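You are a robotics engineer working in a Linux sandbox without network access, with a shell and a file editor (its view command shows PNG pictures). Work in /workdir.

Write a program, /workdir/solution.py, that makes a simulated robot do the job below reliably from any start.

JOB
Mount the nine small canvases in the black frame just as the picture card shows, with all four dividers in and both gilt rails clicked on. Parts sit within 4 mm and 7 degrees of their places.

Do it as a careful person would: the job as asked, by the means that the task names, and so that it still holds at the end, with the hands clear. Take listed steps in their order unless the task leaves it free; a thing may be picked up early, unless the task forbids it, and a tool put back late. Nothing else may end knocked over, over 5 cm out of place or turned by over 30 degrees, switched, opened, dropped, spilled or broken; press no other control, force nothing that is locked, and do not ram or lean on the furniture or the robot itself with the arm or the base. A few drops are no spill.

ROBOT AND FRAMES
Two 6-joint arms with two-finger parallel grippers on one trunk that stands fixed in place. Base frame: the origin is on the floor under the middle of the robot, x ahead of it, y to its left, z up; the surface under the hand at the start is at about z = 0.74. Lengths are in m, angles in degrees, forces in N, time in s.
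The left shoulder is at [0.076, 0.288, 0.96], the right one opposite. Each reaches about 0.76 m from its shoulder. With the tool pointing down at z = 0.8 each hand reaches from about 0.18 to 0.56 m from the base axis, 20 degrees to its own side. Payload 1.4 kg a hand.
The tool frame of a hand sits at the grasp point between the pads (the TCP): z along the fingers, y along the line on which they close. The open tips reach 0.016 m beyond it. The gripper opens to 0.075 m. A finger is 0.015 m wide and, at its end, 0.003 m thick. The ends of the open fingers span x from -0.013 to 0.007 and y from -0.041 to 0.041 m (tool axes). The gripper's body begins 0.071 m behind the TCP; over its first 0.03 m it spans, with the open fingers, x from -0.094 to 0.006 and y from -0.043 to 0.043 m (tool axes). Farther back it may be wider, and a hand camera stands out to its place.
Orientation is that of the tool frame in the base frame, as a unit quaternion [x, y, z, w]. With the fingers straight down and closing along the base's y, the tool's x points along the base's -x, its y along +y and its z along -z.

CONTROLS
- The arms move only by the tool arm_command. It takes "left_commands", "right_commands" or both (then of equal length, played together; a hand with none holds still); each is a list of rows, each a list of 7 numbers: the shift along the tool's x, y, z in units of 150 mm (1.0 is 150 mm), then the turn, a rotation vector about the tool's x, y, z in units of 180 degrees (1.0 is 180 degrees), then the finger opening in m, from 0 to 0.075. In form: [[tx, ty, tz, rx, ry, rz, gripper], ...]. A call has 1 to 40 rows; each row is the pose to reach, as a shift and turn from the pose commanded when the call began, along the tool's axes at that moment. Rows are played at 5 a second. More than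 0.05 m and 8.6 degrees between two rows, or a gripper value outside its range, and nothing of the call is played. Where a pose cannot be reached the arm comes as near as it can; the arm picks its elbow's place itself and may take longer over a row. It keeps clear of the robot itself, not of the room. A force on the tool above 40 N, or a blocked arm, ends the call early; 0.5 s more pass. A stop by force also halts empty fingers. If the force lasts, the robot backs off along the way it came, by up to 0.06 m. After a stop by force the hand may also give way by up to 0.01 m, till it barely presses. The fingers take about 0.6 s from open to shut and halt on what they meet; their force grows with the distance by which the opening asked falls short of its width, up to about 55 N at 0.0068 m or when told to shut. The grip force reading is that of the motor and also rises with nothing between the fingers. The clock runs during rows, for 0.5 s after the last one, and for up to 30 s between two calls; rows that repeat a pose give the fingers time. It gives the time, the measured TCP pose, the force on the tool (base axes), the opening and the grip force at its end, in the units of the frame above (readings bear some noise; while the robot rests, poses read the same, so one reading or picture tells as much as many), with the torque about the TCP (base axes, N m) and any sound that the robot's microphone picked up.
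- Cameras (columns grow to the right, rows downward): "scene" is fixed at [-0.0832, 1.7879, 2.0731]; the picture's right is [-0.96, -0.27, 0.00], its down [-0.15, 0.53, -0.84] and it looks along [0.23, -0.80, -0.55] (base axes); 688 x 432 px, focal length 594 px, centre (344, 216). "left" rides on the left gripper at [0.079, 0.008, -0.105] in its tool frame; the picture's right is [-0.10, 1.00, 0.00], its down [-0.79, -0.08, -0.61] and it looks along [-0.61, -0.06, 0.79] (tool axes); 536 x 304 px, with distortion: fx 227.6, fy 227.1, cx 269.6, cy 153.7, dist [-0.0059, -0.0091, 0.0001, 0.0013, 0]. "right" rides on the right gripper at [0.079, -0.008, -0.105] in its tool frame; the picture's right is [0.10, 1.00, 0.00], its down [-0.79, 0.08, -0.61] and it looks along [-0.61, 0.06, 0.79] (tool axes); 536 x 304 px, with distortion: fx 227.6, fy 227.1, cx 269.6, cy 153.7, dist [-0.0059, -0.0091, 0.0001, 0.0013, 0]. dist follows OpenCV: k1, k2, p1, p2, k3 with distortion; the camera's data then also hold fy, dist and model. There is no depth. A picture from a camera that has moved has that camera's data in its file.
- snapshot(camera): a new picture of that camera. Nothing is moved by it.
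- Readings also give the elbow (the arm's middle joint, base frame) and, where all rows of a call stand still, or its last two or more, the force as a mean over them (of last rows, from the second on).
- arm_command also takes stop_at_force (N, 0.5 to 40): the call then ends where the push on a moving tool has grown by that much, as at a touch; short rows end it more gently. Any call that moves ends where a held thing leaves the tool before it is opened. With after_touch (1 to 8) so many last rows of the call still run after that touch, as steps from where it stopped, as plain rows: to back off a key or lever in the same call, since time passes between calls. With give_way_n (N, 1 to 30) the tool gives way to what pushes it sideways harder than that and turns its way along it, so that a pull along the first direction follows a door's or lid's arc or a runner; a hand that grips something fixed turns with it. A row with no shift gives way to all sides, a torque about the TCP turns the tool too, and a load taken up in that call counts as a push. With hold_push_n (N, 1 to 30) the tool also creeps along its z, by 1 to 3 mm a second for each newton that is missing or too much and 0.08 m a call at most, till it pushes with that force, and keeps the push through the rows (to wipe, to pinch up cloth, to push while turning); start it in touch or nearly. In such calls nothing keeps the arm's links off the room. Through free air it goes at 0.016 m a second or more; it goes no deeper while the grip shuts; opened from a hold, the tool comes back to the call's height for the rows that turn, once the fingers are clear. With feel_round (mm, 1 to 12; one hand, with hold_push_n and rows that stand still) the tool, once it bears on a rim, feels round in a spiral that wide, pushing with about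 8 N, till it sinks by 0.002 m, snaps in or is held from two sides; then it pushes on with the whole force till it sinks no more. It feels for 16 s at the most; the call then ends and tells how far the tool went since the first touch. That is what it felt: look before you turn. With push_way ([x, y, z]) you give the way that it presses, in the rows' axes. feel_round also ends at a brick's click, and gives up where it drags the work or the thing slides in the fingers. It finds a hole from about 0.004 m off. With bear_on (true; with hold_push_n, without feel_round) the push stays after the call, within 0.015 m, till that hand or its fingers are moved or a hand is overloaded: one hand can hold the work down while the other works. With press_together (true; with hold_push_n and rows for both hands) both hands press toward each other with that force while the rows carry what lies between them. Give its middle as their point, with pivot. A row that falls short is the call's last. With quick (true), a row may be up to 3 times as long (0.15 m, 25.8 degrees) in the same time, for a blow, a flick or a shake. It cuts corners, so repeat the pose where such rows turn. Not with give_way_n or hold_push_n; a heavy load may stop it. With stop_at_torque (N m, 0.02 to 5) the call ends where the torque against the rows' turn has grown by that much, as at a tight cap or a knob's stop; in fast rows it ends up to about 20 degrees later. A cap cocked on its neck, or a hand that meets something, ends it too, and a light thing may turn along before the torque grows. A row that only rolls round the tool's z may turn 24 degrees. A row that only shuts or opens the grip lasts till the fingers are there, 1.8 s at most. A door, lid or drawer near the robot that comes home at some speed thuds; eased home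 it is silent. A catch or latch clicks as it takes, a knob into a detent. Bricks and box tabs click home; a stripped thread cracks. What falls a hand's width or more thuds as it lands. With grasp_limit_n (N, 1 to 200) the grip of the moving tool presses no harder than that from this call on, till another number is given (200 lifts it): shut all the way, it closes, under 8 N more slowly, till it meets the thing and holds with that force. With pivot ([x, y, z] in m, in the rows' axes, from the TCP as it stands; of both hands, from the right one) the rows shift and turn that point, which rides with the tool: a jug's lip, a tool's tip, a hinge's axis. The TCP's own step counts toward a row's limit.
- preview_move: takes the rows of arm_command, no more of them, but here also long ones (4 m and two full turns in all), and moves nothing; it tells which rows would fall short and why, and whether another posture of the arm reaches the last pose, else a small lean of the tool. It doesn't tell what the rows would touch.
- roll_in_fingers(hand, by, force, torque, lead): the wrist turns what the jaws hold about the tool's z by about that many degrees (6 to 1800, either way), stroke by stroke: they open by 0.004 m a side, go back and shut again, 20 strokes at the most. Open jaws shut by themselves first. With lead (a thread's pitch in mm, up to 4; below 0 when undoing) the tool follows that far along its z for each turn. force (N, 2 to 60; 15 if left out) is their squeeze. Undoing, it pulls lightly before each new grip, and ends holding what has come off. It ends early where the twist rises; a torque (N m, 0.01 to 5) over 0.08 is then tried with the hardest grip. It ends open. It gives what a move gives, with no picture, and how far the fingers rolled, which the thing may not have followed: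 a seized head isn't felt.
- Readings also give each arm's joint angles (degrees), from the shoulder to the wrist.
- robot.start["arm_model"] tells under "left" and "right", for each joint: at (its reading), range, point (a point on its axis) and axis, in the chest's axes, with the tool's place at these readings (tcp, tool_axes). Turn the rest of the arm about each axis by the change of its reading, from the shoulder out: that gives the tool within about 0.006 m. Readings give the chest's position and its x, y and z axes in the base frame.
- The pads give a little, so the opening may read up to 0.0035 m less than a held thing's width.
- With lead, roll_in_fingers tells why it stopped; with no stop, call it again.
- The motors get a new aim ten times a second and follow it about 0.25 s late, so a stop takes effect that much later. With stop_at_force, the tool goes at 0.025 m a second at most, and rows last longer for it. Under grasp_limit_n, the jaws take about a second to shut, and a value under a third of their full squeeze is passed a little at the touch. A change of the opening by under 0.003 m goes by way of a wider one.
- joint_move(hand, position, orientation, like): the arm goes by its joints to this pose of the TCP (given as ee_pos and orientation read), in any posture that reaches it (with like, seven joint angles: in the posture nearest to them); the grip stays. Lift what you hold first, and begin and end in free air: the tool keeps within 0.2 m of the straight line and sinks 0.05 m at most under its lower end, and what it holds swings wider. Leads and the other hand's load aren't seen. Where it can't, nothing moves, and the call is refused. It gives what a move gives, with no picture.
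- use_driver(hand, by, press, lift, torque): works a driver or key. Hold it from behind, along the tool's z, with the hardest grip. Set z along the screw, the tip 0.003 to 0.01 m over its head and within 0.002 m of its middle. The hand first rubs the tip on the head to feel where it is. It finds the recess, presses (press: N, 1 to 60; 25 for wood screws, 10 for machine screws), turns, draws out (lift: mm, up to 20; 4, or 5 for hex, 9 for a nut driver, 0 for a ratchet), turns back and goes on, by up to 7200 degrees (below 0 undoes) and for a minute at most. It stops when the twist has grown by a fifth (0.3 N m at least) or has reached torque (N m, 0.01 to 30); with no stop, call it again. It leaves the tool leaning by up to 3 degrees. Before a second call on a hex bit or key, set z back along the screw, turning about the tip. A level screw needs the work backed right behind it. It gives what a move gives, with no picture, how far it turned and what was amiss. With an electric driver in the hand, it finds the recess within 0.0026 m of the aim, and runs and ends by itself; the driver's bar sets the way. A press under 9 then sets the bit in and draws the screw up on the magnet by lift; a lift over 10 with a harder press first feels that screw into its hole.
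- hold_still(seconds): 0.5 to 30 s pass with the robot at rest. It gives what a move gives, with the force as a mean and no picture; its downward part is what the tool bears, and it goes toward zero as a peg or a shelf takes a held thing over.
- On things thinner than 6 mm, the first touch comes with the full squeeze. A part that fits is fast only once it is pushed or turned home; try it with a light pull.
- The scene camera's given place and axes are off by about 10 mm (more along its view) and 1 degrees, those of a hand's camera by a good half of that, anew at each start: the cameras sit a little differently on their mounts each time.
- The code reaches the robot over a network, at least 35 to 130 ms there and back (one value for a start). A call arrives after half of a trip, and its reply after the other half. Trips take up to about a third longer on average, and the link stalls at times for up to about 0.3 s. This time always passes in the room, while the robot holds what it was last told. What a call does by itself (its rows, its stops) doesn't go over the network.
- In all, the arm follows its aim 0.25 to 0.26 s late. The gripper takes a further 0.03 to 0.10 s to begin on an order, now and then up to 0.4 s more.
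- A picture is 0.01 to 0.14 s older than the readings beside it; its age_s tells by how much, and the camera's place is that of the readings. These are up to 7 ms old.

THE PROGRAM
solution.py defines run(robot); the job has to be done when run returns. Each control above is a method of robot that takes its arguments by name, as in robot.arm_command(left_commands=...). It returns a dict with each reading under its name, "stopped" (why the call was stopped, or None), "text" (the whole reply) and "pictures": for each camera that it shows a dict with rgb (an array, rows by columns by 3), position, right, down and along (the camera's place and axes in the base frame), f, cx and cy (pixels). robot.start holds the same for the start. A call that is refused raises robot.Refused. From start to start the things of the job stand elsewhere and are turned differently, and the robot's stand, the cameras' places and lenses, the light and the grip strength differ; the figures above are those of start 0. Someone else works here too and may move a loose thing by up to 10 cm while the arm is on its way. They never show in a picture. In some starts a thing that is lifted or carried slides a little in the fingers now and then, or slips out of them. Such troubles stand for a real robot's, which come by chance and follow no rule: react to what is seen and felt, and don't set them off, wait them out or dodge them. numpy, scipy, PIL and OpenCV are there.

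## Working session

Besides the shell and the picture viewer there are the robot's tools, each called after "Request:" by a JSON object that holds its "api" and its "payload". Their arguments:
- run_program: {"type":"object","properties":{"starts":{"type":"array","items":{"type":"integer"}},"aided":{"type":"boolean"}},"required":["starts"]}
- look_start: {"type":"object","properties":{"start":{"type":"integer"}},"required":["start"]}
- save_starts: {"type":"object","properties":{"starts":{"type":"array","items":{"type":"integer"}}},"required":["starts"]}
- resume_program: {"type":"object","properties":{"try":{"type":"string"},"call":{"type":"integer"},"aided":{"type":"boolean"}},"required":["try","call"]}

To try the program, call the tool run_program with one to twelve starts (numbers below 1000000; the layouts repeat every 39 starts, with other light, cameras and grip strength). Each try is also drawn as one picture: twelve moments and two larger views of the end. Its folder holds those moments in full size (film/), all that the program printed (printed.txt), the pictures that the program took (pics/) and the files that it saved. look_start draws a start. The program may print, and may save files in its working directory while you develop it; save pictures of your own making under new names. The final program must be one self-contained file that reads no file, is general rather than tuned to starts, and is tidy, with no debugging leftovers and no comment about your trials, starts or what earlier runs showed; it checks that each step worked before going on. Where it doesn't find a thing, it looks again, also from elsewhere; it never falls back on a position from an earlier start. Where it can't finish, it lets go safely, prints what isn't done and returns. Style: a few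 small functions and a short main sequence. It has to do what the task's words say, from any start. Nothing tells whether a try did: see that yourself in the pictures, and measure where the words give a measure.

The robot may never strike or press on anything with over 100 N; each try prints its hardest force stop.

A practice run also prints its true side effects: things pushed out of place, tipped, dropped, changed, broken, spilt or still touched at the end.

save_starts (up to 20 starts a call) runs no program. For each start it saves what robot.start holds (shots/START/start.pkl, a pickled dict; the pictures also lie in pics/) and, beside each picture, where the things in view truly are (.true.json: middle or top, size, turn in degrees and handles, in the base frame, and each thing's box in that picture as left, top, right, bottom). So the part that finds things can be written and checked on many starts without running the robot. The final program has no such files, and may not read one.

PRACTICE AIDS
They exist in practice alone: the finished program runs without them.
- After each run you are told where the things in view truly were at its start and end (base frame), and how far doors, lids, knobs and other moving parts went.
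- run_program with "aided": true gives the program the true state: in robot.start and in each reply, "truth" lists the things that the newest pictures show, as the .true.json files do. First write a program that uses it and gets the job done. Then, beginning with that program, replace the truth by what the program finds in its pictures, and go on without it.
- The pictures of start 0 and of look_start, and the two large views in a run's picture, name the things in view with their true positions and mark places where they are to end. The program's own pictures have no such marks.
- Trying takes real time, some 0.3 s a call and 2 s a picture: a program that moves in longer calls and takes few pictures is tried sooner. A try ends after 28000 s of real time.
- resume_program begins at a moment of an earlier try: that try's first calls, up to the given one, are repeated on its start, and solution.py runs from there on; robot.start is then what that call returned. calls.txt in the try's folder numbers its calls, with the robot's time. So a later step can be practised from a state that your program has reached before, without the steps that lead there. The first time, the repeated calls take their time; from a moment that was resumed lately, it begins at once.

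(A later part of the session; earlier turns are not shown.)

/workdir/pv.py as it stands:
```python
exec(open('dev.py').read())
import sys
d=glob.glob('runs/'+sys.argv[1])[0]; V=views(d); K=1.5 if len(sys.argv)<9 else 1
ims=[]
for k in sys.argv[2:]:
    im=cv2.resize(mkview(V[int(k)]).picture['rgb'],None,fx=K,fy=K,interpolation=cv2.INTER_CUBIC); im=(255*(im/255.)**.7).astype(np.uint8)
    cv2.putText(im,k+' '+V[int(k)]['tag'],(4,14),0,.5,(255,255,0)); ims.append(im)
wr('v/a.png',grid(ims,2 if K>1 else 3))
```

```bash
cd /workdir && cat src/45_plan.py src/50_bench.py
```

```text
# ---------------------------------------------------------------- planning grips

LIFT = shift(0, 0, 0.045)
TIP_CORNERS = np.array([(x, y, z) for x, z in ((0.0055, 0.0159), (-0.0073, 0.0124)) for y in (-0.002, 0.002)])


def tip_at(point, hand):
    """The hand turned like the given one, with the fingers' lowest corner at a point."""
    corners = TIP_CORNERS @ hand[:3, :3].T
    return pose(hand[:3, :3], point - [*corners[:, :2].mean(0), corners[:, 2].min()])


def grips(shape):
    """Poses of the hand in a part's frame. Bars are held near one end, so that this end shows."""
    if shape is FRAME:
        return [turn(0, 0, side) @ tip_at(np.array([along, rim, 0.009]), hand_at(0, 0, 0, 0, lean))
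                for side in (0, 90, 180, 270) for rim in (-0.107, 0.107) for along in (-0.06, 0) for lean in (0, 16, 32)]
    back = {SHORT: 0.058, LONG: 0.056, RAIL: 0.045}.get(shape)
    sides, leans = ((90, 270), range(0, 33, 8)) if back else ((0, 90, 180, 270), (-26, -13, 0, 10, 20, 30, 40))
    return [turn(0, 0, side) @ tip_at(np.array([-(back or 0.0003 * lean), 0, shape.height - 0.008]),
                                      hand_at(0, 0, 0, 0, lean)) for side in sides for lean in leans]


def width(shape):
    """What lies between the fingers."""
    return 0.0295 if shape is FRAME else 2 * shape.half[0]


def hand_points(opening):
    """Corners of the fingers, the gripper's body and the camera, in the tool frame."""
    fingers = [(x, opening / 2 + y, z) for z, front, thick in
               ((0.014, -0.008, 0.003), (0.004, -0.015, 0.005), (-0.012, -0.029, 0.008), (-0.03, -0.045, 0.015))
               for x, y in ((0.006, thick), (front, thick), (front, 0))]
    body = [(x, y, z) for x, z in ((-0.094, -0.071), (0.096, -0.092), (0.111, -0.112)) for y in (0.012, 0.04)]
    points = np.array(fingers + body)
    return np.r_[points, points * [1, -1, 1]]


def outline(shape, room=0.0):
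    """Points all over a part's underside, and some room round it."""
    x, y = (np.linspace(-half, half, int(half / 0.012) + 2) for half in shape.half + room)
    return np.array([(a, b, 0.004) for a in x for b in y])


def intrusion(poses, points, obstacles):
    """How deep the points, carried by each pose, reach into the obstacles (pose, half, height)."""
    world, depth = carried(poses, points), np.full(len(poses), -1.0)
    for T, half, height in obstacles:
        local = apply(inverse(T), world)
        inside = np.minimum((half - np.abs(local[..., :2])).min(2), height - local[..., 2])
        depth = np.maximum(depth, inside.max(1))
    return depth


def effort(arm, hands):
    """How awkward it is for an arm to work at each of these poses."""
    spare = np.minimum(arm.reaches(hands), arm.reaches(LIFT @ hands))
    room = np.minimum(arm.rooms(hands), arm.rooms(LIFT @ hands)).min(0)
    lean = np.degrees(np.arccos(np.clip(-hands[..., 2, 2], -1, 1)))
    cost = (np.maximum(24 - spare, 0) / 10) ** 2 + (lean / 24) ** 2 + np.maximum(0.02 - room, 0) / 0.005
    return np.where((spare > 6) & (room > 0), cost, np.inf)


def plan_hop(arms, shape, now, goals, spots, obstacles):
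    """The first move on the cheapest way from now to one of the goals, maybe by way of spots
    where the part is set down and taken anew: (cost, arm, grip, target, is it the goal)."""
    options = [(arm, G) for arm in arms for G in grips(shape)]
    first, last = np.zeros((2, len(options)))
    ends, between = np.zeros(len(options), int), np.zeros((len(options), len(spots)))
    for k, (arm, G) in enumerate(options):
        cramped = intrusion((now @ G)[None], hand_points(width(shape) + 0.012), obstacles)[0]
        first[k] = effort(arm, now @ G) + max(cramped + 0.003, 0) / 0.001
        at_goals = 2 * effort(arm, np.array(goals) @ G)
        last[k], ends[k] = at_goals.min(), at_goals.argmin()
        between[k] = effort(arm, np.array(spots) @ G) if len(spots) else 0
    ahead = np.full(len(spots), np.inf)
    for _ in range(3):
        onward = np.minimum(last, (between + ahead).min(1, initial=np.inf))
        ahead = 2 + (between + onward[:, None]).min(0)
    total = first[:, None] + np.c_[last, between + ahead]
    k, way = np.unravel_index(total.argmin(), total.shape)
    return total[k, way], *options[k], spots[way - 1] if way else goals[ends[k]], way == 0


# ---------------------------------------------------------------- what lies where

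SEARCH = ((0.28, -45, 0.96, -30, 0), (0.42, -35, 0.96, -30, 0), (0.42, -25, 0.96, -10, 15),
          (0.22, -30, 0.96, -60, -8), (0.45, -40, 0.96, -45, 15))
SURVEY = ((0.28, -50, 0.94, -20, -8), (0.42, -30, 0.94, -15, 6), (0.42, -4, 0.94, 0, 6),
          (0.42, 22, 0.94, 10, 6), (0.22, 40, 0.94, 10, -8), (0.2, -10, 0.94, 0, -8))
CLOSER = tuple((radius, swing, 0.88, swing + 30, lean) for radius, lean in ((0.5, 12), (0.36, 0), (0.24, -8))
               for swing in (-45, -15, 15))
CARD_VIEWS = ((0.33, -25, 1.02, -28, 45), (0.4, -35, 0.98, -20, 45), (0.4, -10, 1.0, -45, 45))
CALIBRATION = ((0, 0, 0.3), (-60, 0, 0.25), (-25, 22, 0.3), (0, 28, 0.42), (0, 10, 0.42), (0, 22, 0.24),
               (60, 0, 0.25), (0, 0, 0.21))
PARKED = (0.26, 55, 0.96, 55, 0)


class Part:
    """A loose part has a pose on the bench; a mounted one has a place in the frame."""

    def __init__(self, shape):
        self.shape, self.pose, self.place = shape, None, None
        self.quality, self.just_found, self.askew, self.misses = 0.0, False, False, 0


class Bench:
    """The two arms and what they have seen of the frame, the card and the parts."""

    def __init__(self, robot):
        self.sounds, self.hold = [], None
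        self.arms = self.left, self.right = Arm(robot, 'left', 1, self.sounds), Arm(robot, 'right', -1, self.sounds)
        self.parts = [Part(shape) for shape in (SHORT, SHORT, LONG, LONG, *CANVASES, RAIL, RAIL)]
        self.places = {SHORT: [flat(x, 0, 0.006, 0) for x in (-0.033, 0.033)],
                       LONG: [flat(0, y, 0.006, 90) for y in (-0.033, 0.033)],
                       RAIL: [flat(x, 0, 0.016, 0) for x in (-0.107, 0.107)]}
        self.frame, self.body, self.fixed, self.busy = None, FRAME, [], set(self.arms)
        self.edge, self.span = None, None

    def use(self, arm):
        """Parks the arms that are not this one."""
        for other in self.busy - {arm}:
            other.travel(other.around(*PARKED))
        self.busy = {arm} - {None}
        return arm

    def look_from(self, arm, choice):
        self.use(arm).travel(arm.within(arm.around(*choice)))
        return arm.look()

    def look_at(self, points, rate=lambda eyes: 0):
        """A picture of the points by the arm that sees them best."""
        arm = min(self.arms, key=lambda arm: np.linalg.norm(points.mean(0) - arm.base) - 0.15 * (arm in self.busy))
        self.use(arm).opening = 0
        arm.travel(arm.vantage(points, rate))
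        return arm.look()

    def set_place(self, part, place):
        """Notes that a part is mounted, or no longer; the frame's model then shows that."""
        part.place, bars, canvases = place, frame_boxes(), []
        for other in self.parts:
            if other.place is not None:
                (bars if other.shape in BARS else canvases).extend(other.shape.boxes_at(other.place))
        self.body = Shape('frame', bars, 0.004, loose=canvases)

    def loose(self, but=None):
        return [part for part in self.parts if part.place is None and part.pose is not None and part is not but]

    def scene(self, part):
        """The bodies that may lie beside a part or hide it."""
        return [(self.body, self.frame)] + [(other.shape, other.pose) for other in self.loose(part)
                                            if distance(other.pose, part.pose) < 0.15]

    def obstacles(self, but=None):
        return (self.fixed + [(part.pose, part.shape.half, part.shape.height) for part in self.loose(but)]
                + [(self.frame @ part.place, part.shape.half, part.shape.height)
                   for part in self.parts if part.place is not None])

    def free_spots(self, part, avoid=()):
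        """Poses where a part may be set down: on the bench, and for bars on the frame's rim."""
        shape = part.shape
        poses = np.array([flat(x, y, BENCH, yaw_of(self.frame) + yaw)
                          for x in np.arange(max(self.edge + 0.04, 0.24), 0.52, 0.028)
                          for y in np.arange(-0.46, 0.44, 0.04)
                          for yaw in (range(0, 180, 15) if shape in BARS else range(0, 360, 30))])
        obstacles = self.obstacles(part) + [(T, FRAME.half, FRAME.height) for T in (self.frame, *avoid)]
        x, y, _ = np.moveaxis(carried(poses, outline(shape)), -1, 0)
        free = ((intrusion(poses, outline(shape), obstacles) < -0.018) & (x.min(1) > self.edge + 0.01)
                & (y.min(1) > self.span[0]) & (y.max(1) < self.span[1]))
        rims = [self.frame @ flat(0, y, 0.016, 90) for y in (-0.111, 0.111) if shape in BARS and not len(avoid)]
        return list(poses[free]) + [T for T in rims if all(distance(T, other.pose) > 0.05 for other in self.loose(part))]

    def calibrate(self, arm):
        """Finds the frame, and from many views of it how the arm and its camera truly stand."""
        TAG[0] = 'calibrate'  # DEV
        views = [self.look_from(arm, choice) for choice in SEARCH[:3]]
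        arm.find_mount(views)
        arm.opening = 0
        for view in itertools.chain(views, (self.look_from(arm, choice) for choice in 2 * SEARCH)):
            frame, quality = find_frame(view, FRAME, view.on_plane([268, 110], BENCH)[0], 1)
            if quality < 0.6:
                continue
            centre, sightings, misfit = frame[:3, 3], [], np.inf
            bearing = np.degrees(np.arctan2(*(centre - arm.base)[1::-1]))
            for yaw, lean, away in CALIBRATION:
                arm.travel(arm.within(facing(centre, bearing + yaw, lean, away, 28)))
                view = arm.look()
                seen, quality = (view.fit(FRAME, frame, [0.015] * 3 + [4] * 3, (), (16, 10, 6, 4, 3, 2))
                                 if sightings else find_frame(view, FRAME, centre, 1))
                if quality > 0.5:
                    sightings.append((arm.reading, inverse(view.camera) @ seen))
                    frame, misfit = arm.calibrate(sightings, levelled(frame if sightings[1:] else seen, BENCH))
            say('calibrate', arm.name, len(sightings), '%.2f' % misfit, arm.offsets, mm(frame))  # DEV
            if len(sightings) >= 6 and misfit < 2.5:
                self.frame = frame
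                return
        raise Lost(f'the {arm.name} camera does not find the frame')

    def see_frame(self, view, held=()):
        """Corrects the frame's pose from a picture; tells whether it is where it was thought."""
        for slack, searches in ((1, (12, 8, 5, 3, 2)), (3, (24, 20, 14, 10, 6, 4, 2))):
            seen, quality = view.fit(self.body, self.frame, (0.005 * slack, 0.005 * slack, 0.004, 1, 1, 1.5 * slack),
                                     held, searches)
            say('    frame %.2f' % quality, mm(inverse(self.frame) @ seen))  # DEV
            if quality > 0.55:
                self.frame = seen
                return True
        return False

    def heights_at(self, T):
        """The heights above the bench that a stray part may lie at here."""
        near = (distance(T, self.frame) < 0.24, any(distance(T, part.pose) < 0.1 for part in self.loose()))
        return BENCH + np.array([0.006, 0.016, 0.028] if near[0] else [0.011, 0.022] if near[1] else [])

    def find_frame_again(self, arm):
        """Looks for the frame from above; what the hand holds stays in it."""
        TAG[0] = 'frame again'  # DEV
        for choice in 2 * SEARCH:
            view = self.look_from(arm, choice)
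            frame, quality = find_frame(view, self.body, self.frame[:3, 3], 0.2)
            say('  frame again %.2f' % quality)  # DEV
            if quality > 0.55:
                self.frame = frame
                return
        raise Lost('the frame is not found')

    def read_card(self):
        TAG[0] = 'card'  # DEV
        views = []
        for choice in CARD_VIEWS:
            views += [self.look_from(arm, choice) for arm in (self.right, self.left)]
            card = find_card(views)
            order = read_card(views, card)
            if order:
                self.places.update({shape: [flat(*cell, 0.006, 0)] for shape, cell in zip(order, CELLS)})
                self.left.card = self.right.card = card
                self.fixed.append((card @ shift(0.056, 0.018, 0), np.array([0.21, 0.098]), 0.265))
                return
        raise Lost('the picture card is not read')

    def detect(self, view, shapes, heights=lambda T: ()):
        """The sightings of these shapes in a picture that may be loose parts, best first."""
        middle = view.on_plane([268, 90], BENCH)[0]
        found = [seen for shape in CANVASES if shape in shapes for seen in find_canvas(view, shape, middle, 0.35, heights)]
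        for kinds in ((SHORT, LONG), (RAIL,)):
            found += find_bars(view, kinds, middle, 0.3, heights) if set(shapes) & set(kinds) else []
        return sorted((seen for seen in found if seen.quality > 0.22 and seen.shape in shapes
                       and 0.15 < seen.pose[0, 3] < 0.92 and abs(seen.pose[1, 3]) < 0.7
                       and room_to_card(self.left.card, np.linspace(seen.eye, seen.pose[:3, 3], 40)) > 0.017),
                      key=lambda seen: -seen.quality)

    def is_known(self, seen):
        """Whether a sighting shows a part whose place is known."""
        for part in self.parts:
            if part.pose is not None and (part.shape in BARS) == (seen.shape in BARS):
                T = part.pose if part.place is None else self.frame @ part.place
                x, y, _ = np.abs(apply(inverse(T), sighted(seen.eye, seen.pose, T[2, 3])[:3, 3]))
                alike = seen.shape in CANVASES or abs(T[:3, 0] @ seen.pose[:3, 0]) > 0.9
                if alike and x < part.shape.half[0] + 0.007 and y < part.shape.half[1] + 0.015:
                    return True
        return False

    def adopt(self, part, found, doubt=0.0):
        """Takes the best sighting of a part for its pose, if that one is sure enough."""
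        for seen in found:
            if (seen.shape is part.shape and seen.quality > (0.55 if part.shape in BARS else 0.68) - doubt
                    and not self.is_known(seen)):
                part.pose, part.quality = seen.pose, seen.quality
                return True
        return False

    def survey(self):
        """Finds the parts, the rest under the dividers and the free part of the bench."""
        TAG[0] = 'survey'  # DEV
        views = {arm: [self.look_from(arm, choice) for choice in SURVEY] for arm in self.arms}
        found = sorted((seen for arm, shapes in zip(self.arms, (BARS, CANVASES)) for view in views[arm]
                        for seen in self.detect(view, shapes)), key=lambda seen: -seen.quality)
        for seen in found:
            any(self.adopt(part, [seen]) for part in self.parts if part.pose is None)
        for part in self.parts:
            if part.pose is None:
                self.locate(part, *[seen.pose for seen in found if seen.shape is part.shape and not self.is_known(seen)][:2])
        for part in self.parts: report(self, part, sum(views.values(), []))  # DEV
        self.edge = find_bench_edge(views[self.left] + views[self.right])
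        ys = np.concatenate([apply(part.pose, outline(part.shape))[:, 1] for part in self.loose()])
        self.span = max(ys.min(), -0.5), min(ys.max() + 0.02, 0.5)
        self.fixed += [(levelled(part.pose, BENCH), np.array([0.024, 0.075]), 0.012) for part in self.loose()
                       if part.shape in (SHORT, LONG) and part.pose[2, 3] > BENCH + 0.007]

    def look_closely(self, part, T):
        """Looks for a part near a pose from close by; tells whether it was found."""
        square = np.array([(x, y, 0) for x in (-0.1, 0.1) for y in (-0.1, 0.1)])
        view = self.look_at(square + (*T[:2, 3], BENCH))
        return self.adopt(part, self.detect(view, [part.shape], self.heights_at), 0.14)

    def locate(self, part, *hints):
        """Looks for a part that is not where it was thought: near the hints first, then all over."""
        TAG[0] = 'locate'  # DEV
        part.pose, checked = None, list(hints)
        stations = [(arm, choice) for choices in (SURVEY, CLOSER) for arm in
                    sorted(self.arms, key=lambda arm: (arm is self.left) != (part.shape in BARS)) for choice in choices]
        any(self.look_closely(part, T) for T in hints)
        while part.pose is None and stations:
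            found = self.detect(self.look_from(*stations.pop(0)), [part.shape], self.heights_at)
            self.adopt(part, found)
            for seen in found[:4]:
                if part.pose is None and not self.is_known(seen) and all(distance(seen.pose, T) > 0.04 for T in checked):
                    checked.append(seen.pose)
                    self.look_closely(part, seen.pose)
        if part.pose is None:
            raise Lost(f'a {part.shape.name} is not found')
        on_rest = (intrusion(part.pose[None], np.array([(0, y, -0.008) for y in (-0.05, 0.05)]), self.fixed[1:])[0] > 0
                   and abs(part.pose[2, 3] - BENCH - 0.012) < 0.005 and part.shape in (SHORT, LONG))
        part.just_found = True
        part.askew = distance(part.pose, self.frame) < 0.15 or (part.pose[2, 3] > BENCH + 0.004 and not on_rest)
        say('  located', part.shape.name, mm(part.pose), '%.2f' % part.quality, part.askew)  # DEV
```

```bash
cd /workdir && cat src/60_job.py
```

```text
# ---------------------------------------------------------------- handling the parts

# A stroke is a list of (rows, across, height over the rim, roll, pitch, push, stir, sweep) in mm,
# degrees and N. A divider dips one lower edge into its slots and is led against their walls.
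DIVIDER_STROKE = ((0, -2, 5, 10, 0, 0, 3, 0), (6, -2, -1, 10, 1.5, 0.5, 3, 0), (7, -2, -2, 10, 2.2, 1, 2, 5),
                  (7, -1, -2, 10, 2.6, 1, 2, 5), (12, 6, -3, 10, 3.5, 1.5, 2, 4), (9, 3, -6, 2, 4.2, 2.5, 3, 3),
                  (6, 0, -10, 0, 4.5, 3, 3, 0), (3, 0, -10, 0, 4.5, 2, 0, 0))
CANVAS_STROKE = ((0, 0, 4, 0, 0, 0, 3, 0), (9, 0, -3, 0, 0, 0, 4, 0), (9, 0, -10, 0, 0, 1.5, 5, 0),
                 (3, 0, -10, 0, 0, 1, 0, 0))
RAIL_STROKE = ((0, 0, 4, 0, 0, 0, 3, 0), (9, 0, -2, 0, 0.7, 0, 4, 0), (12, 0, -7, 0, 1.5, 1.5, 5, 0),
               (9, 0, -7, 0, 2, 8, 4, 0), (3, 0, -7, 0, 2, 8, 0, 0), (3, 0, -7, 0, 2, 1, 0, 0))
STROKES = {SHORT: (0.01, DIVIDER_STROKE), LONG: (0.005, DIVIDER_STROKE), RAIL: (0.007, RAIL_STROKE)}


class Hold:
    """A part in a hand. Its axes are turned so that x points the way that the hand faces."""

    def __init__(self, arm, part, grip):
        self.arm, self.part, self.shape = arm, part, part.shape
        self.facing = turn(0, 0, 90 * round(yaw_of(grip) / 90))
        self.in_hand = inverse(grip)

    @property
    def pose(self):
        return self.arm.hand @ self.in_hand

    @property
    def gripped(self):
        return abs(self.arm.gap - width(self.shape) + 0.001) < 0.0035

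    def hand_for(self, T):
        return T @ inverse(self.in_hand)

    def spread(self, along, across, up, roll, pitch, yaw):
        crosswise = abs(self.facing[0, 0]) < 0.5
        return (across, along, up, pitch, roll, yaw) if crosswise else (along, across, up, roll, pitch, yaw)

    def see(self, view, others):
        """Corrects how the part lies in the fingers from a picture."""
        if not self.gripped:
            raise Trouble(f'the {self.shape.name} is not in the fingers')
        spread = self.spread(0.002, 0.001, 0.0003, 0.3, 0.3, 1) if self.shape in BARS else self.spread(0.002, 0.001, 0.001, 0.5, 2, 1)
        seen, quality = view.fit(self.shape, self.pose, spread, others, (8, 5, 3, 2, 2))
        say('    held %.2f' % quality, mm(inverse(self.pose @ self.facing) @ seen @ self.facing), truth_of(view, self.shape, seen @ self.facing), 'n', view.n)  # DEV
        if quality > 0.4:
            self.in_hand = inverse(view.hand) @ seen
        self.arm.load = apply(self.in_hand, outline(self.shape))

    def level(self):
        """Takes the part to have turned level between the pads, as it does when pressed down."""
        about = levelled(self.arm.hand, self.arm.hand[2, 3] - 0.012)
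        pitch = to_vector(inverse(about) @ self.pose @ self.facing)[4]
        self.in_hand = inverse(self.arm.hand) @ about @ turn(0, -pitch, 0) @ inverse(about) @ self.pose


def release(bench):
    """Opens the fingers a little and lifts them off the part."""
    hold, bench.hold = bench.hold, None
    arm, hold.part.pose, hold.arm.load = hold.arm, hold.pose, np.zeros((0, 3))
    arm.fingers(max(width(hold.shape), arm.gap) + 0.006)
    say('    opened', bench.sounds[-2:]) if hold.shape is RAIL else 0  # DEV
    arm.move(LIFT @ arm.goal)


def see_loose(bench, view, part):
    """Corrects a loose part's pose from close by; tells whether it was seen."""
    if part.shape in BARS:
        seen, quality = fit_bar(view, part.shape, part.pose, 0.004 if part.askew else 0.015, bench.scene(part))
    else:
        seen, quality = view.fit(part.shape, part.pose, (0.01, 0.01, 0.005, 0.5, 0.5, 4), bench.scene(part), (20, 14, 8, 5, 3, 2))
        quality = min(quality, 0.4 + match_motif(view, part.shape, seen @ shift(0, 0, 0.022), 1)[0])
    say('    loose %.2f' % quality, mm(inverse(part.pose) @ seen), 'ends %.2f' % view.slide(part.shape, seen, 0.003, 0.0015, bench.scene(part))[1] if part.shape in BARS else '', truth_of(view, part.shape, seen), 'n', view.n)  # DEV
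    trusted, part.just_found = part.just_found, False
    if quality > 0.5:
        part.pose = seen
    return quality > 0.5 or trusted


def pick(bench, arm, part, grip):
    """Takes a part and lifts it; tells whether it lay where it was thought."""
    TAG[0] = 'pick ' + part.shape.name  # DEV
    shape, planned = part.shape, part.pose
    grip = shift(0, 0, -0.0015 * min(part.misses, 3 if part.askew else 1)) @ grip
    openings = width(shape) + np.array([0.018, 0.012, 0.007])
    depths = [intrusion((planned @ grip)[None], hand_points(o), bench.obstacles(part))[0] for o in openings]
    bench.use(arm).opening = openings[np.argmin(np.maximum(depths, -0.003))]
    arm.travel(LIFT @ planned @ grip)
    if not see_loose(bench, arm.look(), part):
        bench.locate(part, planned)
        return False
    if np.abs(part.pose - planned)[:2, :2].max() > 0.15 or distance(part.pose, planned) > 0.015:
        return False
    hold = Hold(arm, part, grip)
    for _ in range(2):
        arm.settle(levelled(part.pose, part.pose[2, 3]) @ grip, 0.0015)
        view = arm.look()
        seen, quality = view.fit(shape, part.pose, (0.003, 0.003, 0.002, 0.3, 0.3, 2), bench.scene(part), (6, 4, 2, 2))
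        part.pose = seen if quality > 0.4 else part.pose
        miss = to_vector(inverse(hold.pose @ hold.facing) @ part.pose @ hold.facing)
        say('    at %.2f' % quality, mm(from_vector(miss)), truth_of(view, shape, part.pose), 'n', view.n)  # DEV
        if np.abs(miss[:3]).max() < 0.003:
            break
    hold.in_hand = inverse(grip) @ hold.facing @ from_vector(miss * [1, 0, 1, 0, 1, 0]) @ inverse(hold.facing)
    bench.hold = hold
    arm.fingers(0)
    say('    gap %.1f' % (arm.gap * 1000))  # DEV
    if hold.gripped:
        arm.move(LIFT @ arm.goal)
    part.misses += not hold.gripped
    hold.see(arm.look(), bench.scene(part))
    return True


def line_up(bench, place, tolerance):
    """Brings the held part to a pose in the frame by sight; tells whether the frame was there."""
    hold, arm = bench.hold, bench.hold.arm
    for attempt in range(4):
        view = arm.look()
        if not bench.see_frame(view, [(hold.shape, hold.pose)]):
            return False
        hold.see(view, [(bench.body, bench.frame)])
        miss = to_vector(inverse(bench.frame @ place) @ hold.pose)
        say('   line up', attempt, mm(from_vector(miss)))  # DEV
        if np.hypot(*miss[:2]) < tolerance and abs(miss[2]) < 0.002 and abs(np.radians(miss[5])) * hold.shape.half[1] < tolerance:
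            break
        arm.settle(hold.hand_for(bench.frame @ place), 0.6 * tolerance)
    return True


def best_spot(bench):
    """The free spot on the bench that the held part is most easily set down on."""
    hold = bench.hold
    spots = np.array([T for T in bench.free_spots(hold.part) if T[2, 3] < BENCH + 0.008])
    return spots[np.argmin(effort(hold.arm, hold.hand_for(spots)) + 5 * np.linalg.norm(spots[:, :3, 3] - hold.pose[:3, 3], axis=1))]


def set_down(bench, spot):
    """Sets the held part down on the bench or the frame's rim."""
    hold, arm = bench.hold, bench.hold.arm
    TAG[0] = 'set down ' + hold.shape.name  # DEV
    arm.travel(hold.hand_for(LIFT @ spot))
    if spot[2, 3] > BENCH + 0.008:
        place = inverse(bench.frame) @ spot
        if not line_up(bench, shift(0, 0, 0.008) @ place, 0.002):
            bench.find_frame_again(arm)
            return set_down(bench, best_spot(bench))
        spot = bench.frame @ place
    else:
        arm.settle(hold.hand_for(shift(0, 0, 0.008) @ spot), 0.003)
    down = hold.hand_for(spot)
    arm.play(stirred(arm.path(arm.goal, shift(*2 * arm.pressed(down)) @ down, 0.002), [0.003] * 20) + [shift(*arm.pressed(down)) @ down] * 2)
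    say('   set down', mm(inverse(spot) @ hold.pose))  # DEV
    too_high = hold.pose[2, 3] > spot[2, 3] + 0.008
    release(bench)
    hold.part.pose, hold.part.askew = levelled(hold.part.pose, spot[2, 3]), False
    if too_high:
        bench.fixed.append((levelled(spot, BENCH), np.array([0.01, 0.01]), 0.005))
        bench.locate(hold.part, spot)


def clicked(bench):
    return bench.sounds[-1:] == ['snap']


def insert(bench, place):
    """Lines the held part up with its place and works it in; tells whether it went down."""
    hold, arm = bench.hold, bench.hold.arm
    TAG[0] = 'insert ' + hold.shape.name  # DEV
    rim, keys = STROKES.get(hold.shape, (0.01, CANVAS_STROKE))
    rows = np.concatenate([np.linspace(a[1:], b[1:], b[0] + 1)[:-1] for a, b in zip(keys, keys[1:])])
    wall = np.sign(apply(inverse(bench.frame @ place @ hold.facing), arm.base)[1])
    pivot = shift((inverse(hold.in_hand @ hold.facing))[0, 3], wall * hold.shape.half[0], 0.005 * (hold.shape is LONG))
    way = [place @ hold.facing @ shift(sweep / 1000 * np.sin(k * 0.9), wall * across / 1000, max(rim + height / 1000, 0))
           @ pivot @ turn(-wall * roll, pitch, 0) @ inverse(pivot) @ inverse(hold.facing)
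           for k, (across, height, roll, pitch, _, _, sweep) in enumerate(rows)]
    arm.travel(hold.hand_for(LIFT @ bench.frame @ place))
    bench.sounds.clear()
    for attempt in range(2 if keys is DIVIDER_STROKE else 3):
        if attempt:
            arm.move(hold.hand_for(shift(0, 0, 0.006) @ bench.frame @ way[0]))
        if not line_up(bench, way[0], 0.0007):
            arm.move(LIFT @ arm.goal)
            bench.find_frame_again(arm)
            return False
        give = arm.pressed(arm.hand)
        hands = [shift(*push * give) @ hold.hand_for(bench.frame @ T) for T, push in zip(way, rows[:, 4])]
        arm.play(stirred(hands, rows[:, 5] / 1000 * (1 + attempt / 2)))
        hold.level()
        view = arm.look()
        bench.see_frame(view, [(hold.shape, hold.pose)])
        miss = to_vector(inverse(bench.frame @ place @ hold.facing) @ hold.pose @ hold.facing)
        say('   stroke', attempt, mm(from_vector(miss)), bench.sounds, truth_in_frame(view, hold.shape, place), 'n', view.n)  # DEV
        if miss[2] < 0.45 * rim or (hold.shape is RAIL and 'snap' in bench.sounds):
            return True
    arm.move(LIFT @ arm.goal)
    return False


def press_home(bench, arm, place, grip):
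    """Presses on a rail with the shut fingers until it clicks."""
    TAG[0] = 'press'  # DEV
    for push in (8, 14):
        if clicked(bench):
            return
        arm.fingers(0)
        bench.see_frame(arm.look(), [(RAIL, bench.frame @ place)])
        top = shift(0, 0, 0.008) @ bench.frame @ place @ grip
        arm.settle(shift(0, 0, 0.008) @ top, 0.002)
        forces = np.r_[np.linspace(0, push, 12), [push] * 4, np.linspace(push, 0, 4)]
        arm.play(stirred([shift(*force * arm.pressed(top)) @ top for force in forces], [0.002] * 20))
        say('   pressed', push, bench.sounds, mm(inverse(top) @ arm.hand))  # DEV
        arm.move(LIFT @ top)


def side_views(bench, place, points):
    """Two pictures of a place in the frame from either side, each with the frame's pose in it."""
    views = []
    for side in (1, -1):
        across = (bench.frame @ place)[:3, 0] * side
        view = bench.look_at(apply(bench.frame @ place, points), lambda eyes: 4 * np.abs(unit(eyes) @ across - 0.5))
        if not bench.see_frame(view):
            bench.find_frame_again(*bench.busy)
            view = bench.look_at(apply(bench.frame @ place, points), lambda eyes: 4 * np.abs(unit(eyes) @ across - 0.5))
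            bench.see_frame(view)
        views.append((view, bench.frame))
    return views


def sits(bench, shape, place, views):
    """Whether a part sits in its place. An end that lies too high shows off to either side."""
    ends = np.array([(0, y, shape.height) for y in (-shape.half[1], shape.half[1])])
    offsets, slopes, qualities = [], [], []
    for view, frame in views:
        seat = frame @ place
        seen, quality = view.fit(shape, seat, (0.004, 0.003, 0.0001, 0.05, 0.05, 3), [(bench.body, frame)], (8, 5, 3, 2))
        points = apply(inverse(seat) @ seen, ends)
        rays = apply(inverse(seat), view.camera[:3, 3]) - points
        motif = match_motif(view, shape, seen @ shift(0, 0, 0.022), 1)[0] if shape in CANVASES else 1
        offsets, slopes, qualities = offsets + [points - ends], slopes + [rays / rays[:, 2:]], qualities + [(quality, motif)]
    apart, parallax = (slopes[0] - slopes[1])[:, 0], (offsets[1] - offsets[0])[:, 0]
    heights = parallax * apart / (apart ** 2 + 0.05)
    off = np.mean(offsets, 0) + np.mean(slopes, 0) * heights[:, None]
    say('   sits', shape.name, np.ravel(qualities), 'apart %.2f' % apart.mean(), 'off', np.ravel(off * 1000).round(1), truth_in_frame(view, shape, place), 'n', view.n)  # DEV
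    return (np.min(qualities, 0)[0] > 0.35 and np.max(qualities, 0)[1] > 0.45 and heights.max() < 0.003
            and np.abs(off[:, 0]).max() < 0.0033 and abs(off[:, 1].mean()) < 0.0038)


def confirm(bench, part, place):
    """Looks whether a part sits in its place, and notes it as mounted or as lying askew."""
    TAG[0] = 'check ' + part.shape.name  # DEV
    good = sits(bench, part.shape, place, side_views(bench, place, outline(part.shape, 0.015)))
    if good or (part.shape is RAIL and clicked(bench)):
        bench.set_place(part, place)
    else:
        part.pose, part.askew = bench.frame @ shift(0, 0, 0.002) @ place, True


def fetch(bench, part):
    """Draws a canvas that is too far to grasp nearer, with the shut fingers on its top."""
    TAG[0] = 'fetch ' + part.shape.name  # DEV
    arm = min(bench.arms, key=lambda arm: np.linalg.norm(part.pose[:3, 3] - arm.base))
    if not see_loose(bench, bench.look_at(apply(part.pose, outline(part.shape, 0.03))), part):
        return bench.locate(part, part.pose)
    bench.use(arm).opening = 0
    out = (part.pose[:3, 3] - arm.base) * [1, 1, 0]
    bearing, length = np.degrees(np.arctan2(out[1], out[0])), np.clip(np.linalg.norm(out) - 0.53, 0.06, 0.1)
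    top = part.pose[:3, 3] + (0, 0, part.shape.height) - 0.006 * unit(out)
    choices = np.array(list(itertools.product(range(-30, 31, 15), range(20, 71, 5), (90, -90))))
    hands = np.array([tip_at(top, hand_at(0, 0, 0, bearing + yaw, lean) @ turn(0, 0, roll)) for yaw, lean, roll in choices])
    depth = intrusion(hands, hand_points(0)[-12:], bench.obstacles(part) + [(flat(0, 0, BENCH, 0), 9, 0.02)])
    cost = (np.maximum(12 - np.minimum(arm.reaches(hands), arm.reaches(LIFT @ hands)), 0) + 100 * (depth > 0)
            + 500 * np.maximum(0.01 - arm.rooms(hands)[1], 0) + np.abs(choices) @ (0.05, 0.02, 0))
    hand = hands[cost.argmin()]
    say('   fetch', mm(part.pose), cost.min(), choices[cost.argmin()], arm.reaches(hand), arm.rooms(hand))  # DEV
    arm.travel(LIFT @ hand)
    arm.settle(shift(0, 0, 0.008) @ hand, 0.003)
    start, end = (shift(*2 * arm.pressed(T)) @ T for T in (hand, shift(*-length * unit(out)) @ hand))
    arm.play(arm.path(arm.goal, start, 0.006) + [start] * 2 + arm.path(start, end, 0.006) + [end] * 2)
    arm.move(LIFT @ shift(*-length * unit(out)) @ hand)
    bench.locate(part, shift(*-length * unit(out)) @ part.pose)


def open_places(bench, part):
    """The places in the frame that are open for a part."""
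    taken = [other.place for other in bench.parts if other.place is not None and other.shape is part.shape]
    return [place @ turn(0, 0, yaw) for place in bench.places[part.shape] for yaw in ((0, 180) if part.shape in BARS else (0,))
            if all(distance(place, other) > 0.01 for other in taken)]


def plan(bench, part, targets, spots):
    frame = [(bench.frame, FRAME.half, FRAME.height)] if part.pose[2, 3] < BENCH + 0.004 else []
    return plan_hop(bench.arms, part.shape, part.pose, targets, spots, bench.obstacles(part) + frame)


def advance(bench, part):
    """Moves a part once: into its place, or to where it can be taken better."""
    spots, places = bench.free_spots(part), open_places(bench, part)
    cost, arm, grip, target, final = plan(bench, part, *(spots, []) if part.askew else ([bench.frame @ T for T in places], spots))
    say('%.0f' % max(a.reply['time_s'] for a in bench.arms), 'PLAN', part.shape.name, '%.1f' % cost, arm.name, 'side %.0f lean %.0f' % (yaw_of(grip), 180 - tilt_of(grip)), mm(part.pose)[[0, 1, 2, 5]].round(), mm(target)[[0, 1, 2, 5]].round(), final and not part.askew)  # DEV
    place = min(places, key=lambda T: np.abs(bench.frame @ T - target).sum())
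    if cost > 16 and part.shape in CANVASES and part.pose[0, 3] > 0.46 and not part.askew:
        fetch(bench, part)
    elif cost == np.inf:
        raise Lost(f'no way is found to move a {part.shape.name}')
    elif not pick(bench, arm, part, grip):
        return
    elif part.askew or not final:
        set_down(bench, target)
    elif not insert(bench, place):
        set_down(bench, best_spot(bench))
    else:
        release(bench)
        if part.shape is RAIL:
            press_home(bench, arm, place, grip)
        confirm(bench, part, place)


def let_go(bench):
    """After trouble: sets down what is still held, and lifts the empty hand."""
    if bench.hold and bench.hold.gripped and bench.hold.pose[2, 3] > BENCH + 0.03:
        with contextlib.suppress(Trouble):
            set_down(bench, best_spot(bench))
    with contextlib.suppress(Trouble):
        if bench.hold:
            release(bench)
    for arm in bench.busy:
        with contextlib.suppress(Trouble):
            arm.move(arm.within(shift(0, 0, max(BENCH + 0.1 - arm.hand[2, 3], 0)) @ arm.hand))


def mount(bench, part):
    """Brings one part into its place, in as many moves and attempts as it takes."""
    checkpoint(bench, part)  # DEV
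    hints = []
    for _ in range(16):
        try:
            if hints:
                bench.locate(part, *hints)
            hints = []
            advance(bench, part)
        except Trouble as trouble:
            say('  TROUBLE', trouble)  # DEV
            hints = [bench.hold.pose] if bench.hold else hints
            let_go(bench)
            hints = hints or [bench.frame if part.pose is None else part.pose]
        if part.place is not None:
            return
    raise Lost(f'a {part.shape.name} does not go into its place')


def way_for_frame(bench):
    """The way that the frame is best slid along, or None, and the parts that lie in that way."""
    frame, ideal = bench.frame, max(0.38, bench.edge + 0.11)

    def awkward(T):
        return ((T[0, 3] - ideal) / (0.025 if T[0, 3] < ideal else 0.04)) ** 2 + abs(T[1, 3] + 0.01) / 0.1

    options = [(awkward(frame) - 1, None, [])]
    for x, y in itertools.product(ideal + np.array([-0.02, -0.01, 0, 0.02, 0.05]), np.arange(-0.06, 0.061, 0.02)):
        way = np.array([shift(share * (x - frame[0, 3]), share * y, 0) @ frame for share in np.linspace(0.3, 1, 5)])
        blocking = [part for part in bench.loose() if part.pose[2, 3] < BENCH + 0.007
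                    and intrusion(way, outline(FRAME), [(part.pose, part.shape.half, part.shape.height)]).max() > -0.008]
        if intrusion(way, outline(FRAME), bench.fixed).max() < -0.008:
            options.append((awkward(way[-1]) + 0.7 * len(blocking), way, blocking))
    return min(options, key=lambda option: option[0])[1:]


def slide_frame(bench, target):
    """Grips the frame's rim and slides the frame to a target."""
    TAG[0] = 'draw frame'  # DEV
    cost, arm, grip, _, _ = plan_hop(bench.arms, FRAME, bench.frame, [target], [], bench.obstacles())
    say('   slide %.1f' % cost, arm.name, mm(grip))  # DEV
    if cost == np.inf:
        return
    bench.use(arm).opening, planned = width(FRAME) + 0.014, bench.frame
    arm.travel(LIFT @ planned @ grip)
    if bench.see_frame(arm.look()) and distance(bench.frame, planned) < 0.02:
        arm.settle(levelled(bench.frame, bench.frame[2, 3]) @ grip, 0.002)
        arm.fingers(0)
        in_hand = inverse(arm.hand) @ bench.frame
        try:
            arm.play([shift(*share * (target - planned)[:3, 3]) @ arm.goal for share in [*np.linspace(0, 1, 25), 1, 1]])
        finally:
            arm.fingers(width(FRAME) + 0.014)
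            bench.frame = levelled(arm.hand @ in_hand, BENCH)
            arm.move(LIFT @ arm.goal)
    if not bench.see_frame(arm.look()):
        bench.find_frame_again(arm)


def draw_frame_near(bench):
    """Brings the frame to where both arms work well, after clearing its way."""
    for _ in range(12):
        way, blocking = way_for_frame(bench)
        if way is None:
            return
        say('DRAW', mm(bench.frame), mm(way[-1]), [part.shape.name for part in blocking])  # DEV
        part = min(blocking, key=lambda part: part.pose[1, 3], default=None)
        try:
            if part:
                _, arm, grip, spot, _ = plan(bench, part, bench.free_spots(part, way), [])
                if pick(bench, arm, part, grip):
                    set_down(bench, spot)
            else:
                slide_frame(bench, way[-1])
        except Trouble as trouble:
            say('  TROUBLE', trouble)  # DEV
            let_go(bench)
            if part:
                bench.locate(part, part.pose)


def next_part(bench):
    """Grey dividers first, then white ones, the canvases from near to far, and the rails last."""
    def rank(part):
        return {SHORT: 0, LONG: 1, RAIL: 4}.get(part.shape) if part.shape in BARS else 2 + np.linalg.norm(part.pose[:3, 3] - bench.right.base)
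    return min(bench.loose(), key=rank, default=None)


def inspect(bench):
    """Looks once more at all the canvases and rails; those that do not sit count as loose again."""
    TAG[0] = 'inspect'  # DEV
    views = side_views(bench, pose(), outline(FRAME)[::7])
    for part in bench.parts:
        if part.shape not in (SHORT, LONG):
            place = part.place
            bench.set_place(part, None)
            if sits(bench, part.shape, place, views):
                bench.set_place(part, place)
            else:
                confirm(bench, part, place)


def prepare(bench):
    for arm in bench.arms:
        bench.calibrate(arm)
    bench.read_card()
    bench.survey()


def assemble(bench):
    for _ in range(3):
        while bench.loose():
            if not any(part.place is not None for part in bench.parts if part.shape in CANVASES):
                draw_frame_near(bench)
            mount(bench, next_part(bench))
        inspect(bench)
        if not bench.loose():
            return


def run(robot):
    bench = Bench(robot)
    try:
        prepare(bench)
        assemble(bench)
    except (Trouble, Lost, robot.Refused) as reason:
        print('Stopped:', reason)
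        let_go(bench)
    with contextlib.suppress(Trouble):
        bench.use(None)
    missing = [part.shape.name for part in bench.parts if part.place is None]
    print('Not mounted: ' + ', '.join(missing) if missing else 'All parts are mounted.')
```

```bash
cd /workdir && cat lg.sh sub.py && ./lg.sh 023_start18 | grep -n -B8 -A8 TROUBLE | cut -c1-220; ls runs/023_start18 | head -50
```

```text
#!/bin/bash
# condensed log
grep -v "frame 0.[6-9]\|frame 1.0\|held [01].[06-9]\|  seen \|line up\|settle\|CHECKP\|  gap \|loose [01].[07-9]\| at [01].[04-9]" runs/$1/log.txt | cut -c1-${2:-150}
def sub(p,*pairs):
    p='/workdir/src/'+p; s=open(p).read()
    for a,b in pairs:
        assert s.count(a)==1,(p,a,s.count(a)); s=s.replace(a,b)
    open(p,'w').write(s)
21-   stroke 1 [-0.06  0.17  1.68  1.05  0.47  0.19] [] TRUE(-0 1 z 0..0 yaw 0) n 84
22-   sits white divider [0.7  1.   0.67 1.  ] apart 1.13 off [ 0.   0.5  0.4 -0.7  0.2 -0.1] TRUE(-0 1 z 0..0 yaw 0) n 86
23-509 PLAN barn canvas 0.0 right side 180 lean 0 [ 323. -274.  735.  138.] [ 362. -107.  745.  -91.] True
24-    loose -0.42 [-1.57 -0.39  0.4   0.   -0.    0.34]  T(85 34 5 tilt 0/0) n 87
25-  located barn canvas [ 233.65 -247.05  733.56    0.47   -0.06  138.02] 0.90 False
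26-526 PLAN barn canvas 2.5 right side 180 lean 13 [ 234. -247.  734.  138.] [ 362. -107.  745.  -91.] True
27-    at 0.20 [  4.13 -14.01  -8.02  -0.96  -1.02   0.84] T(6 -6 3 tilt 0/0) n 90
28-   TEXT right stopped in row 2 (right hand): the force on the tool passed its limit at 42 N (the readings are from after the stop); the commanded pose
29:  TROUBLE the right arm was stopped: stopped in row 2 (right hand): the force on the tool passed its limit at 42 N (the readings are from after the st
30-  located barn canvas [ 224.65 -250.79  737.25    0.15    0.04  136.76] 0.89 False
31-559 PLAN barn canvas 3.1 right side 180 lean 13 [ 225. -251.  737.  137.] [ 362. -107.  745.  -91.] True
32-   stroke 0 [ 2.05 -0.96 -0.7   0.23  0.45  0.05] [] TRUE(-2 1 z 0..2 yaw 0) n 99
33-   sits barn canvas [0.91 0.37 0.92 0.77] apart 2.13 off [-0.9 -0.2 -0.1 -1.  -0.  -0.2] TRUE(-2 0 z 0..0 yaw 0) n 101
34-629 PLAN lake canvas 2.0 right side -0 lean 0 [ 299. -488.  736.   20.] [ 268. -460.  740.  -61.] False
35-   set down [ 1.66  0.44 -0.45  0.02 -0.67  0.31]
36-670 PLAN lake canvas 0.0 right side 90 lean 0 [ 269. -461.  740.  -61.] [292.  29. 745. -91.] True
37-    held 0.58 [-0.32  0.09  0.71  0.18  0.09  0.05] T(4 3 1 tilt 2/2) n 108
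calls.txt
film
film.png
log.txt
pics
printed.txt
solution.py
state_107.pkl
state_130.pkl
state_196.pkl
state_234.pkl
state_284.pkl
state_369.pkl
state_422.pkl
state_451.pkl
state_475.pkl
state_501.pkl
state_544.pkl
state_598.pkl
state_643.pkl
state_672.pkl
state_85.pkl
views.pkl
```

```bash
cd /workdir && grep -h "sits" runs/023_start{0,7,12,18}/log.txt | cut -c1-200 | awk 'NR%3==0' | head -50
```

```text
   sits white divider [0.72 1.   0.7  1.  ] apart 1.12 off [-0.1 -0.4 -0.7 -0.5  1.  -1.4] TRUE(-0 1 z 0..0 yaw 0) n 64
   sits sun canvas [0.62 0.76 0.38 0.91] apart 1.50 off [ 0.1 -1.  -0.1  0.2 -1.1  0. ] TRUE(-0 -1 z 0..0 yaw 0) n 92
   sits bird canvas [0.93 0.71 0.92 0.9 ] apart 1.48 off [-0.5 -1.1  0.1 -0.3 -1.1  0.1] TRUE(-1 -1 z 0..0 yaw 0) n 123
   sits mountain canvas [0.97 0.94 0.91 0.91] apart 2.05 off [ 0.1 -1.1  0.   0.  -1.   0. ] TRUE(1 -2 z 0..0 yaw 0) n 160
   sits gilt rail [0.69 1.   0.91 1.  ] apart 0.97 off [-2.7  0.3  2.1 -1.4 -1.4  0.3] TRUE(-1 -0 z 0..0 yaw 0) n 201
   sits bird canvas [ 0.9   0.78  0.94 -1.13] apart 2.83 off [-1.3 -3.3  0.7 -1.2 -3.7  0.7] TRUE(-1 -1 z 0..0 yaw 0) n 203
   sits barn canvas [0.96 0.96 0.96 0.87] apart 2.83 off [ 0.3 -2.4  0.1  0.2 -3.1  0.4] TRUE(1 -2 z 0..0 yaw 0) n 203
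   sits field canvas [0.91 0.75 0.86 0.68] apart 2.81 off [-2.5 -1.7  0.1 -2.7 -1.9  0.2] TRUE(-1 -1 z 0..0 yaw 0) n 203
   sits grey divider [1.   1.   0.93 1.  ] apart 1.50 off [ 0.5 -0.4 -0.1  0.2 -0.2 -0.4] TRUE(0 -1 z 0..0 yaw 0) n 47
   sits white divider [0.74 1.   0.74 1.  ] apart 1.42 off [-0.2  0.   0.2 -0.1 -0.3  0.1] TRUE(-0 1 z 0..0 yaw -1) n 75
   sits field canvas [0.89 0.75 0.89 0.79] apart 1.88 off [ 0.3  1.3 -0.1  0.2  1.4 -0. ] TRUE(0 1 z 0..0 yaw 0) n 110
   sits barn canvas [0.87 0.91 0.91 0.89] apart 1.87 off [ 0.3 -0.3 -0.1  0.5 -0.3 -0. ] TRUE(0 0 z 0..0 yaw 0) n 138
   sits bird canvas [0.91 0.77 0.96 0.77] apart 1.87 off [ 1.   1.3  0.   1.   1.2 -0.2] TRUE(1 2 z 0..0 yaw 0) n 168
   sits moon canvas [ 0.96 -1.44  0.85  0.92] apart 2.07 off [ 1.4 -0.6 -0.1  0.5 -1.5  0.3] TRUE(0 1 z 0..0 yaw 1) n 191
   sits mountain canvas [0.97 0.96 0.99 0.96] apart 2.07 off [ 0.6  0.4 -0.1  0.5  0.3 -0. ] TRUE(1 1 z 0..0 yaw 0) n 191
   sits lake canvas [0.99 0.96 0.97 0.95] apart 2.07 off [ 1.3  0.3 -0.2  1.5  0.2 -0.1] TRUE(2 1 z 0..0 yaw 0) n 191
   sits gilt rail [0.93 1.   0.9  1.  ] apart -2.09 off [ 1.2 -1.  -0.4  1.2 -0.6 -0.7] TRUE(1 1 z 0..0 yaw 0) n 191
   sits grey divider [0.95 1.   0.99 1.  ] apart 1.84 off [-0.8 -0.4  0.1  0.8 -0.5 -0.2] TRUE(-0 -1 z 0..0 yaw 0) n 58
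   sits tree canvas [0.94 0.86 0.94 0.83] apart 2.26 off [ 0.8 -1.3  0.3  0.9 -1.3  0.2] TRUE(1 -0 z 0..0 yaw 0) n 87
   sits barn canvas [1.   0.93 0.94 0.95] apart 2.22 off [ 1.4 -0.6 -0.   1.2 -0.7  0. ] TRUE(0 -1 z 0..0 yaw 0) n 116
   sits sun canvas [0.71 0.9  0.67 0.9 ] apart 2.19 off [ 1.5 -0.6  0.1  1.3 -0.4  0. ] TRUE(2 -2 z 0..0 yaw 0) n 143
   sits gilt rail [0.76 1.   0.68 1.  ] apart 0.97 off [ 2.5 -0.1  2.3  2.1 -1.9  0.5] TRUE(2 0 z 0..0 yaw 0) n 193
   sits cloud canvas [0.95 0.91 0.97 0.39] apart 1.71 off [-0.3 -2.5 -0.1 -0.2 -2.4 -0.1] TRUE(-1 -2 z 0..0 yaw 0) n 211
   sits sun canvas [0.97 0.84 0.96 0.82] apart 1.71 off [ 1.  -0.7 -0.2  1.2 -1.   0. ] TRUE(1 -1 z 0..0 yaw 0) n 211
   sits tree canvas [0.96 0.91 0.84 0.89] apart 1.71 off [ 0.3 -0.8 -0.   0.6 -0.9  0. ] TRUE(1 -0 z 0..0 yaw 0) n 211
   sits gilt rail [0.93 1.   0.91 1.  ] apart 1.57 off [ 1.   0.4 -0.8  0.4  0.3 -0.2] TRUE(1 1 z 0..0 yaw 1) n 211
   sits white divider [0.7 1.  0.7 1. ] apart 1.19 off [-0.4  0.2 -0.8 -0.4  1.4 -1.2] TRUE(-1 -0 z 0..0 yaw 0) n 73
   sits lake canvas [0.98 0.21 0.84 0.37] apart 1.36 off [ 1.7 -1.1  0.2  1.4 -1.  -0. ] TRUE(2 -1 z 0..0 yaw 0) n 114
   sits cloud canvas [0.96 0.13 0.9  0.67] apart 2.74 off [-0.4 -0.9  0.3 -0.9 -1.2  0.4] TRUE(-0 0 z 0..0 yaw 1) n 155
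   sits sun canvas [ 0.58 -0.15  0.62  0.61] apart 2.80 off [ 1.3  1.   0.3  0.9  1.6 -0. ] TRUE(1 0 z 0..0 yaw 1) n 184
   sits gilt rail [0.89 1.   0.94 1.  ] apart 1.34 off [ 1.  -0.7 -0.6  1.2 -0.1 -0.3] TRUE(0 1 z 0..0 yaw 0) n 220
   sits cloud canvas [ 0.88 -3.87  0.93  0.96] apart 1.94 off [-0.2  0.5 -0.4 -0.5  0.4 -0.2] TRUE(-0 0 z 0..0 yaw 0) n 236
   sits sun canvas [0.64 0.34 0.67 0.9 ] apart 1.94 off [ 0.2  0.6 -0.2 -0.7  0.1  0.1] TRUE(0 0 z 0..0 yaw 1) n 236
   sits tree canvas [0.9  0.85 0.79 0.98] apart 1.94 off [-0.7 -0.1 -0.4 -0.7 -0.2 -0.2] TRUE(0 -0 z 0..0 yaw 0) n 236
   sits gilt rail [0.99 1.   0.9  1.  ] apart 1.49 off [ 1.  -0.2 -0.9  0.6 -0.9  0.2] TRUE(1 -0 z 0..0 yaw 0) n 236
```

```bash
cd /workdir && grep -n -A22 "^509 PLAN" runs/023_start18/log.txt | cut -c1-420; grep -n "calibrate\|seen" runs/023_start18/log.txt | cut -c1-200; python3 pv.py 023_start18 87 88 89 90
```

```text
181:509 PLAN barn canvas 0.0 right side 180 lean 0 [ 323. -274.  735.  138.] [ 362. -107.  745.  -91.] True
182-    loose -0.42 [-1.57 -0.39  0.4   0.   -0.    0.34]  T(85 34 5 tilt 0/0) n 87
183-  located barn canvas [ 233.65 -247.05  733.56    0.47   -0.06  138.02] 0.90 False
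184-526 PLAN barn canvas 2.5 right side 180 lean 13 [ 234. -247.  734.  138.] [ 362. -107.  745.  -91.] True
185-    loose 0.87 [-3.34  2.98  3.95  0.23 -0.02  0.43]  T(1 -9 3 tilt 0/0) n 89
186-      settle [15.59 12.18  9.09  0.7   1.37 -3.67]
187-      settle [13.56 12.01  9.05  1.33  0.6  -2.44]
188-      settle [10.53 12.12  8.92  1.75  0.04 -1.54]
189-      settle [ 6.72 12.17  8.11  1.41  0.62 -0.84]
190-    at 0.20 [  4.13 -14.01  -8.02  -0.96  -1.02   0.84] T(6 -6 3 tilt 0/0) n 90
191-      settle [ 3.92 12.01  8.28  1.77  0.25 -0.91]
192-      settle [ 0.52 11.01  7.04  1.57  0.55 -0.5 ]
193-      settle [-0.77 11.26  5.9   1.28  1.02 -0.22]
194-   TEXT right stopped in row 2 (right hand): the force on the tool passed its limit at 42 N (the readings are from after the stop); the commanded pose is now the measured one
195-  TROUBLE the right arm was stopped: stopped in row 2 (right hand): the force on the tool passed its limit at 42 N (the readings are from after the stop); the commanded pose is now the measured one
196-  located barn canvas [ 224.65 -250.79  737.25    0.15    0.04  136.76] 0.89 False
197-559 PLAN barn canvas 3.1 right side 180 lean 13 [ 225. -251.  737.  137.] [ 362. -107.  745.  -91.] True
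198-    loose 0.90 [ 0.85  1.07  0.57 -0.23 -0.09 -0.51]  T(1 -9 2 tilt 0/0) n 92
199-      settle [ 2.94 -5.16 -8.15 -1.71 -1.25  0.95]
200-      settle [ 1.83 -2.06 -3.72 -0.56 -0.67  0.43]
201-      settle [ 0.3  -0.56 -1.02 -0.03 -0.13  0.05]
202-    at 0.79 [-1.38  1.02  0.81  0.22  0.38  0.26] T(0 -8 2 tilt 0/0) n 93
203-    gap 49.0
1:calibrate left 8 0.68 [ 0.    0.54  0.07 -2.08  0.2   0.8 ] [338.73 -49.86 740.    -0.    -0.   -90.18]
2:calibrate right 8 0.87 [ 0.    0.01  0.12  2.38  0.66 -1.57] [334.89 -45.29 740.     0.     0.   -89.78]
4:  seen short divider 0.95 [458. 157. 751.  89.] err [  9.  -1.  -1. 179.]
5:  seen short divider 0.92 [460. 245. 750.  89.] err [  9.   0.  -2. 179.]
6:  seen long divider 1.00 [459. 201. 752.  89.] err [  9.  -0.  -0. 179.]
7:  seen long divider 0.89 [460. 117. 752.  89.] err [  5.   1.  -0. 179.]
8:  seen moon canvas 0.96 [ 460. -345.  734.   73.] err [-8. -4. -6.  0.]
9:  seen cloud canvas 0.97 [ 384. -479.  739.  -70.] err [ 6. -6. -1.  0.]
10:  seen bird canvas 0.90 [ 419. -245.  735.  -79.] err [ 6. -2. -5.  0.]
11:  seen mountain canvas 0.94 [ 626. -364.  736.  -30.] err [ 4. -6. -4.  0.]
12:  seen sun canvas 0.90 [ 535. -259.  736.   59.] err [-7. -3. -4.  0.]
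13:  seen barn canvas 0.96 [ 323. -274.  735.  138.] err [-3.  7. -5.  0.]
14:  seen lake canvas 0.95 [ 299. -488.  736.   20.] err [-7. -9. -4.  1.]
15:  seen tree canvas 0.92 [533.  28. 734.  89.] err [-4. -1. -6. -0.]
16:  seen field canvas 0.83 [ 383. -396.  736.  -89.] err [ 9. -3. -4.  1.]
17:  seen gilt rail 0.99 [458. 329. 736. 104.] err [  8.   1.  -4. 180.]
18:  seen gilt rail 0.65 [314. 432. 735.  83.] err [-0. -0. -5. -2.]
```

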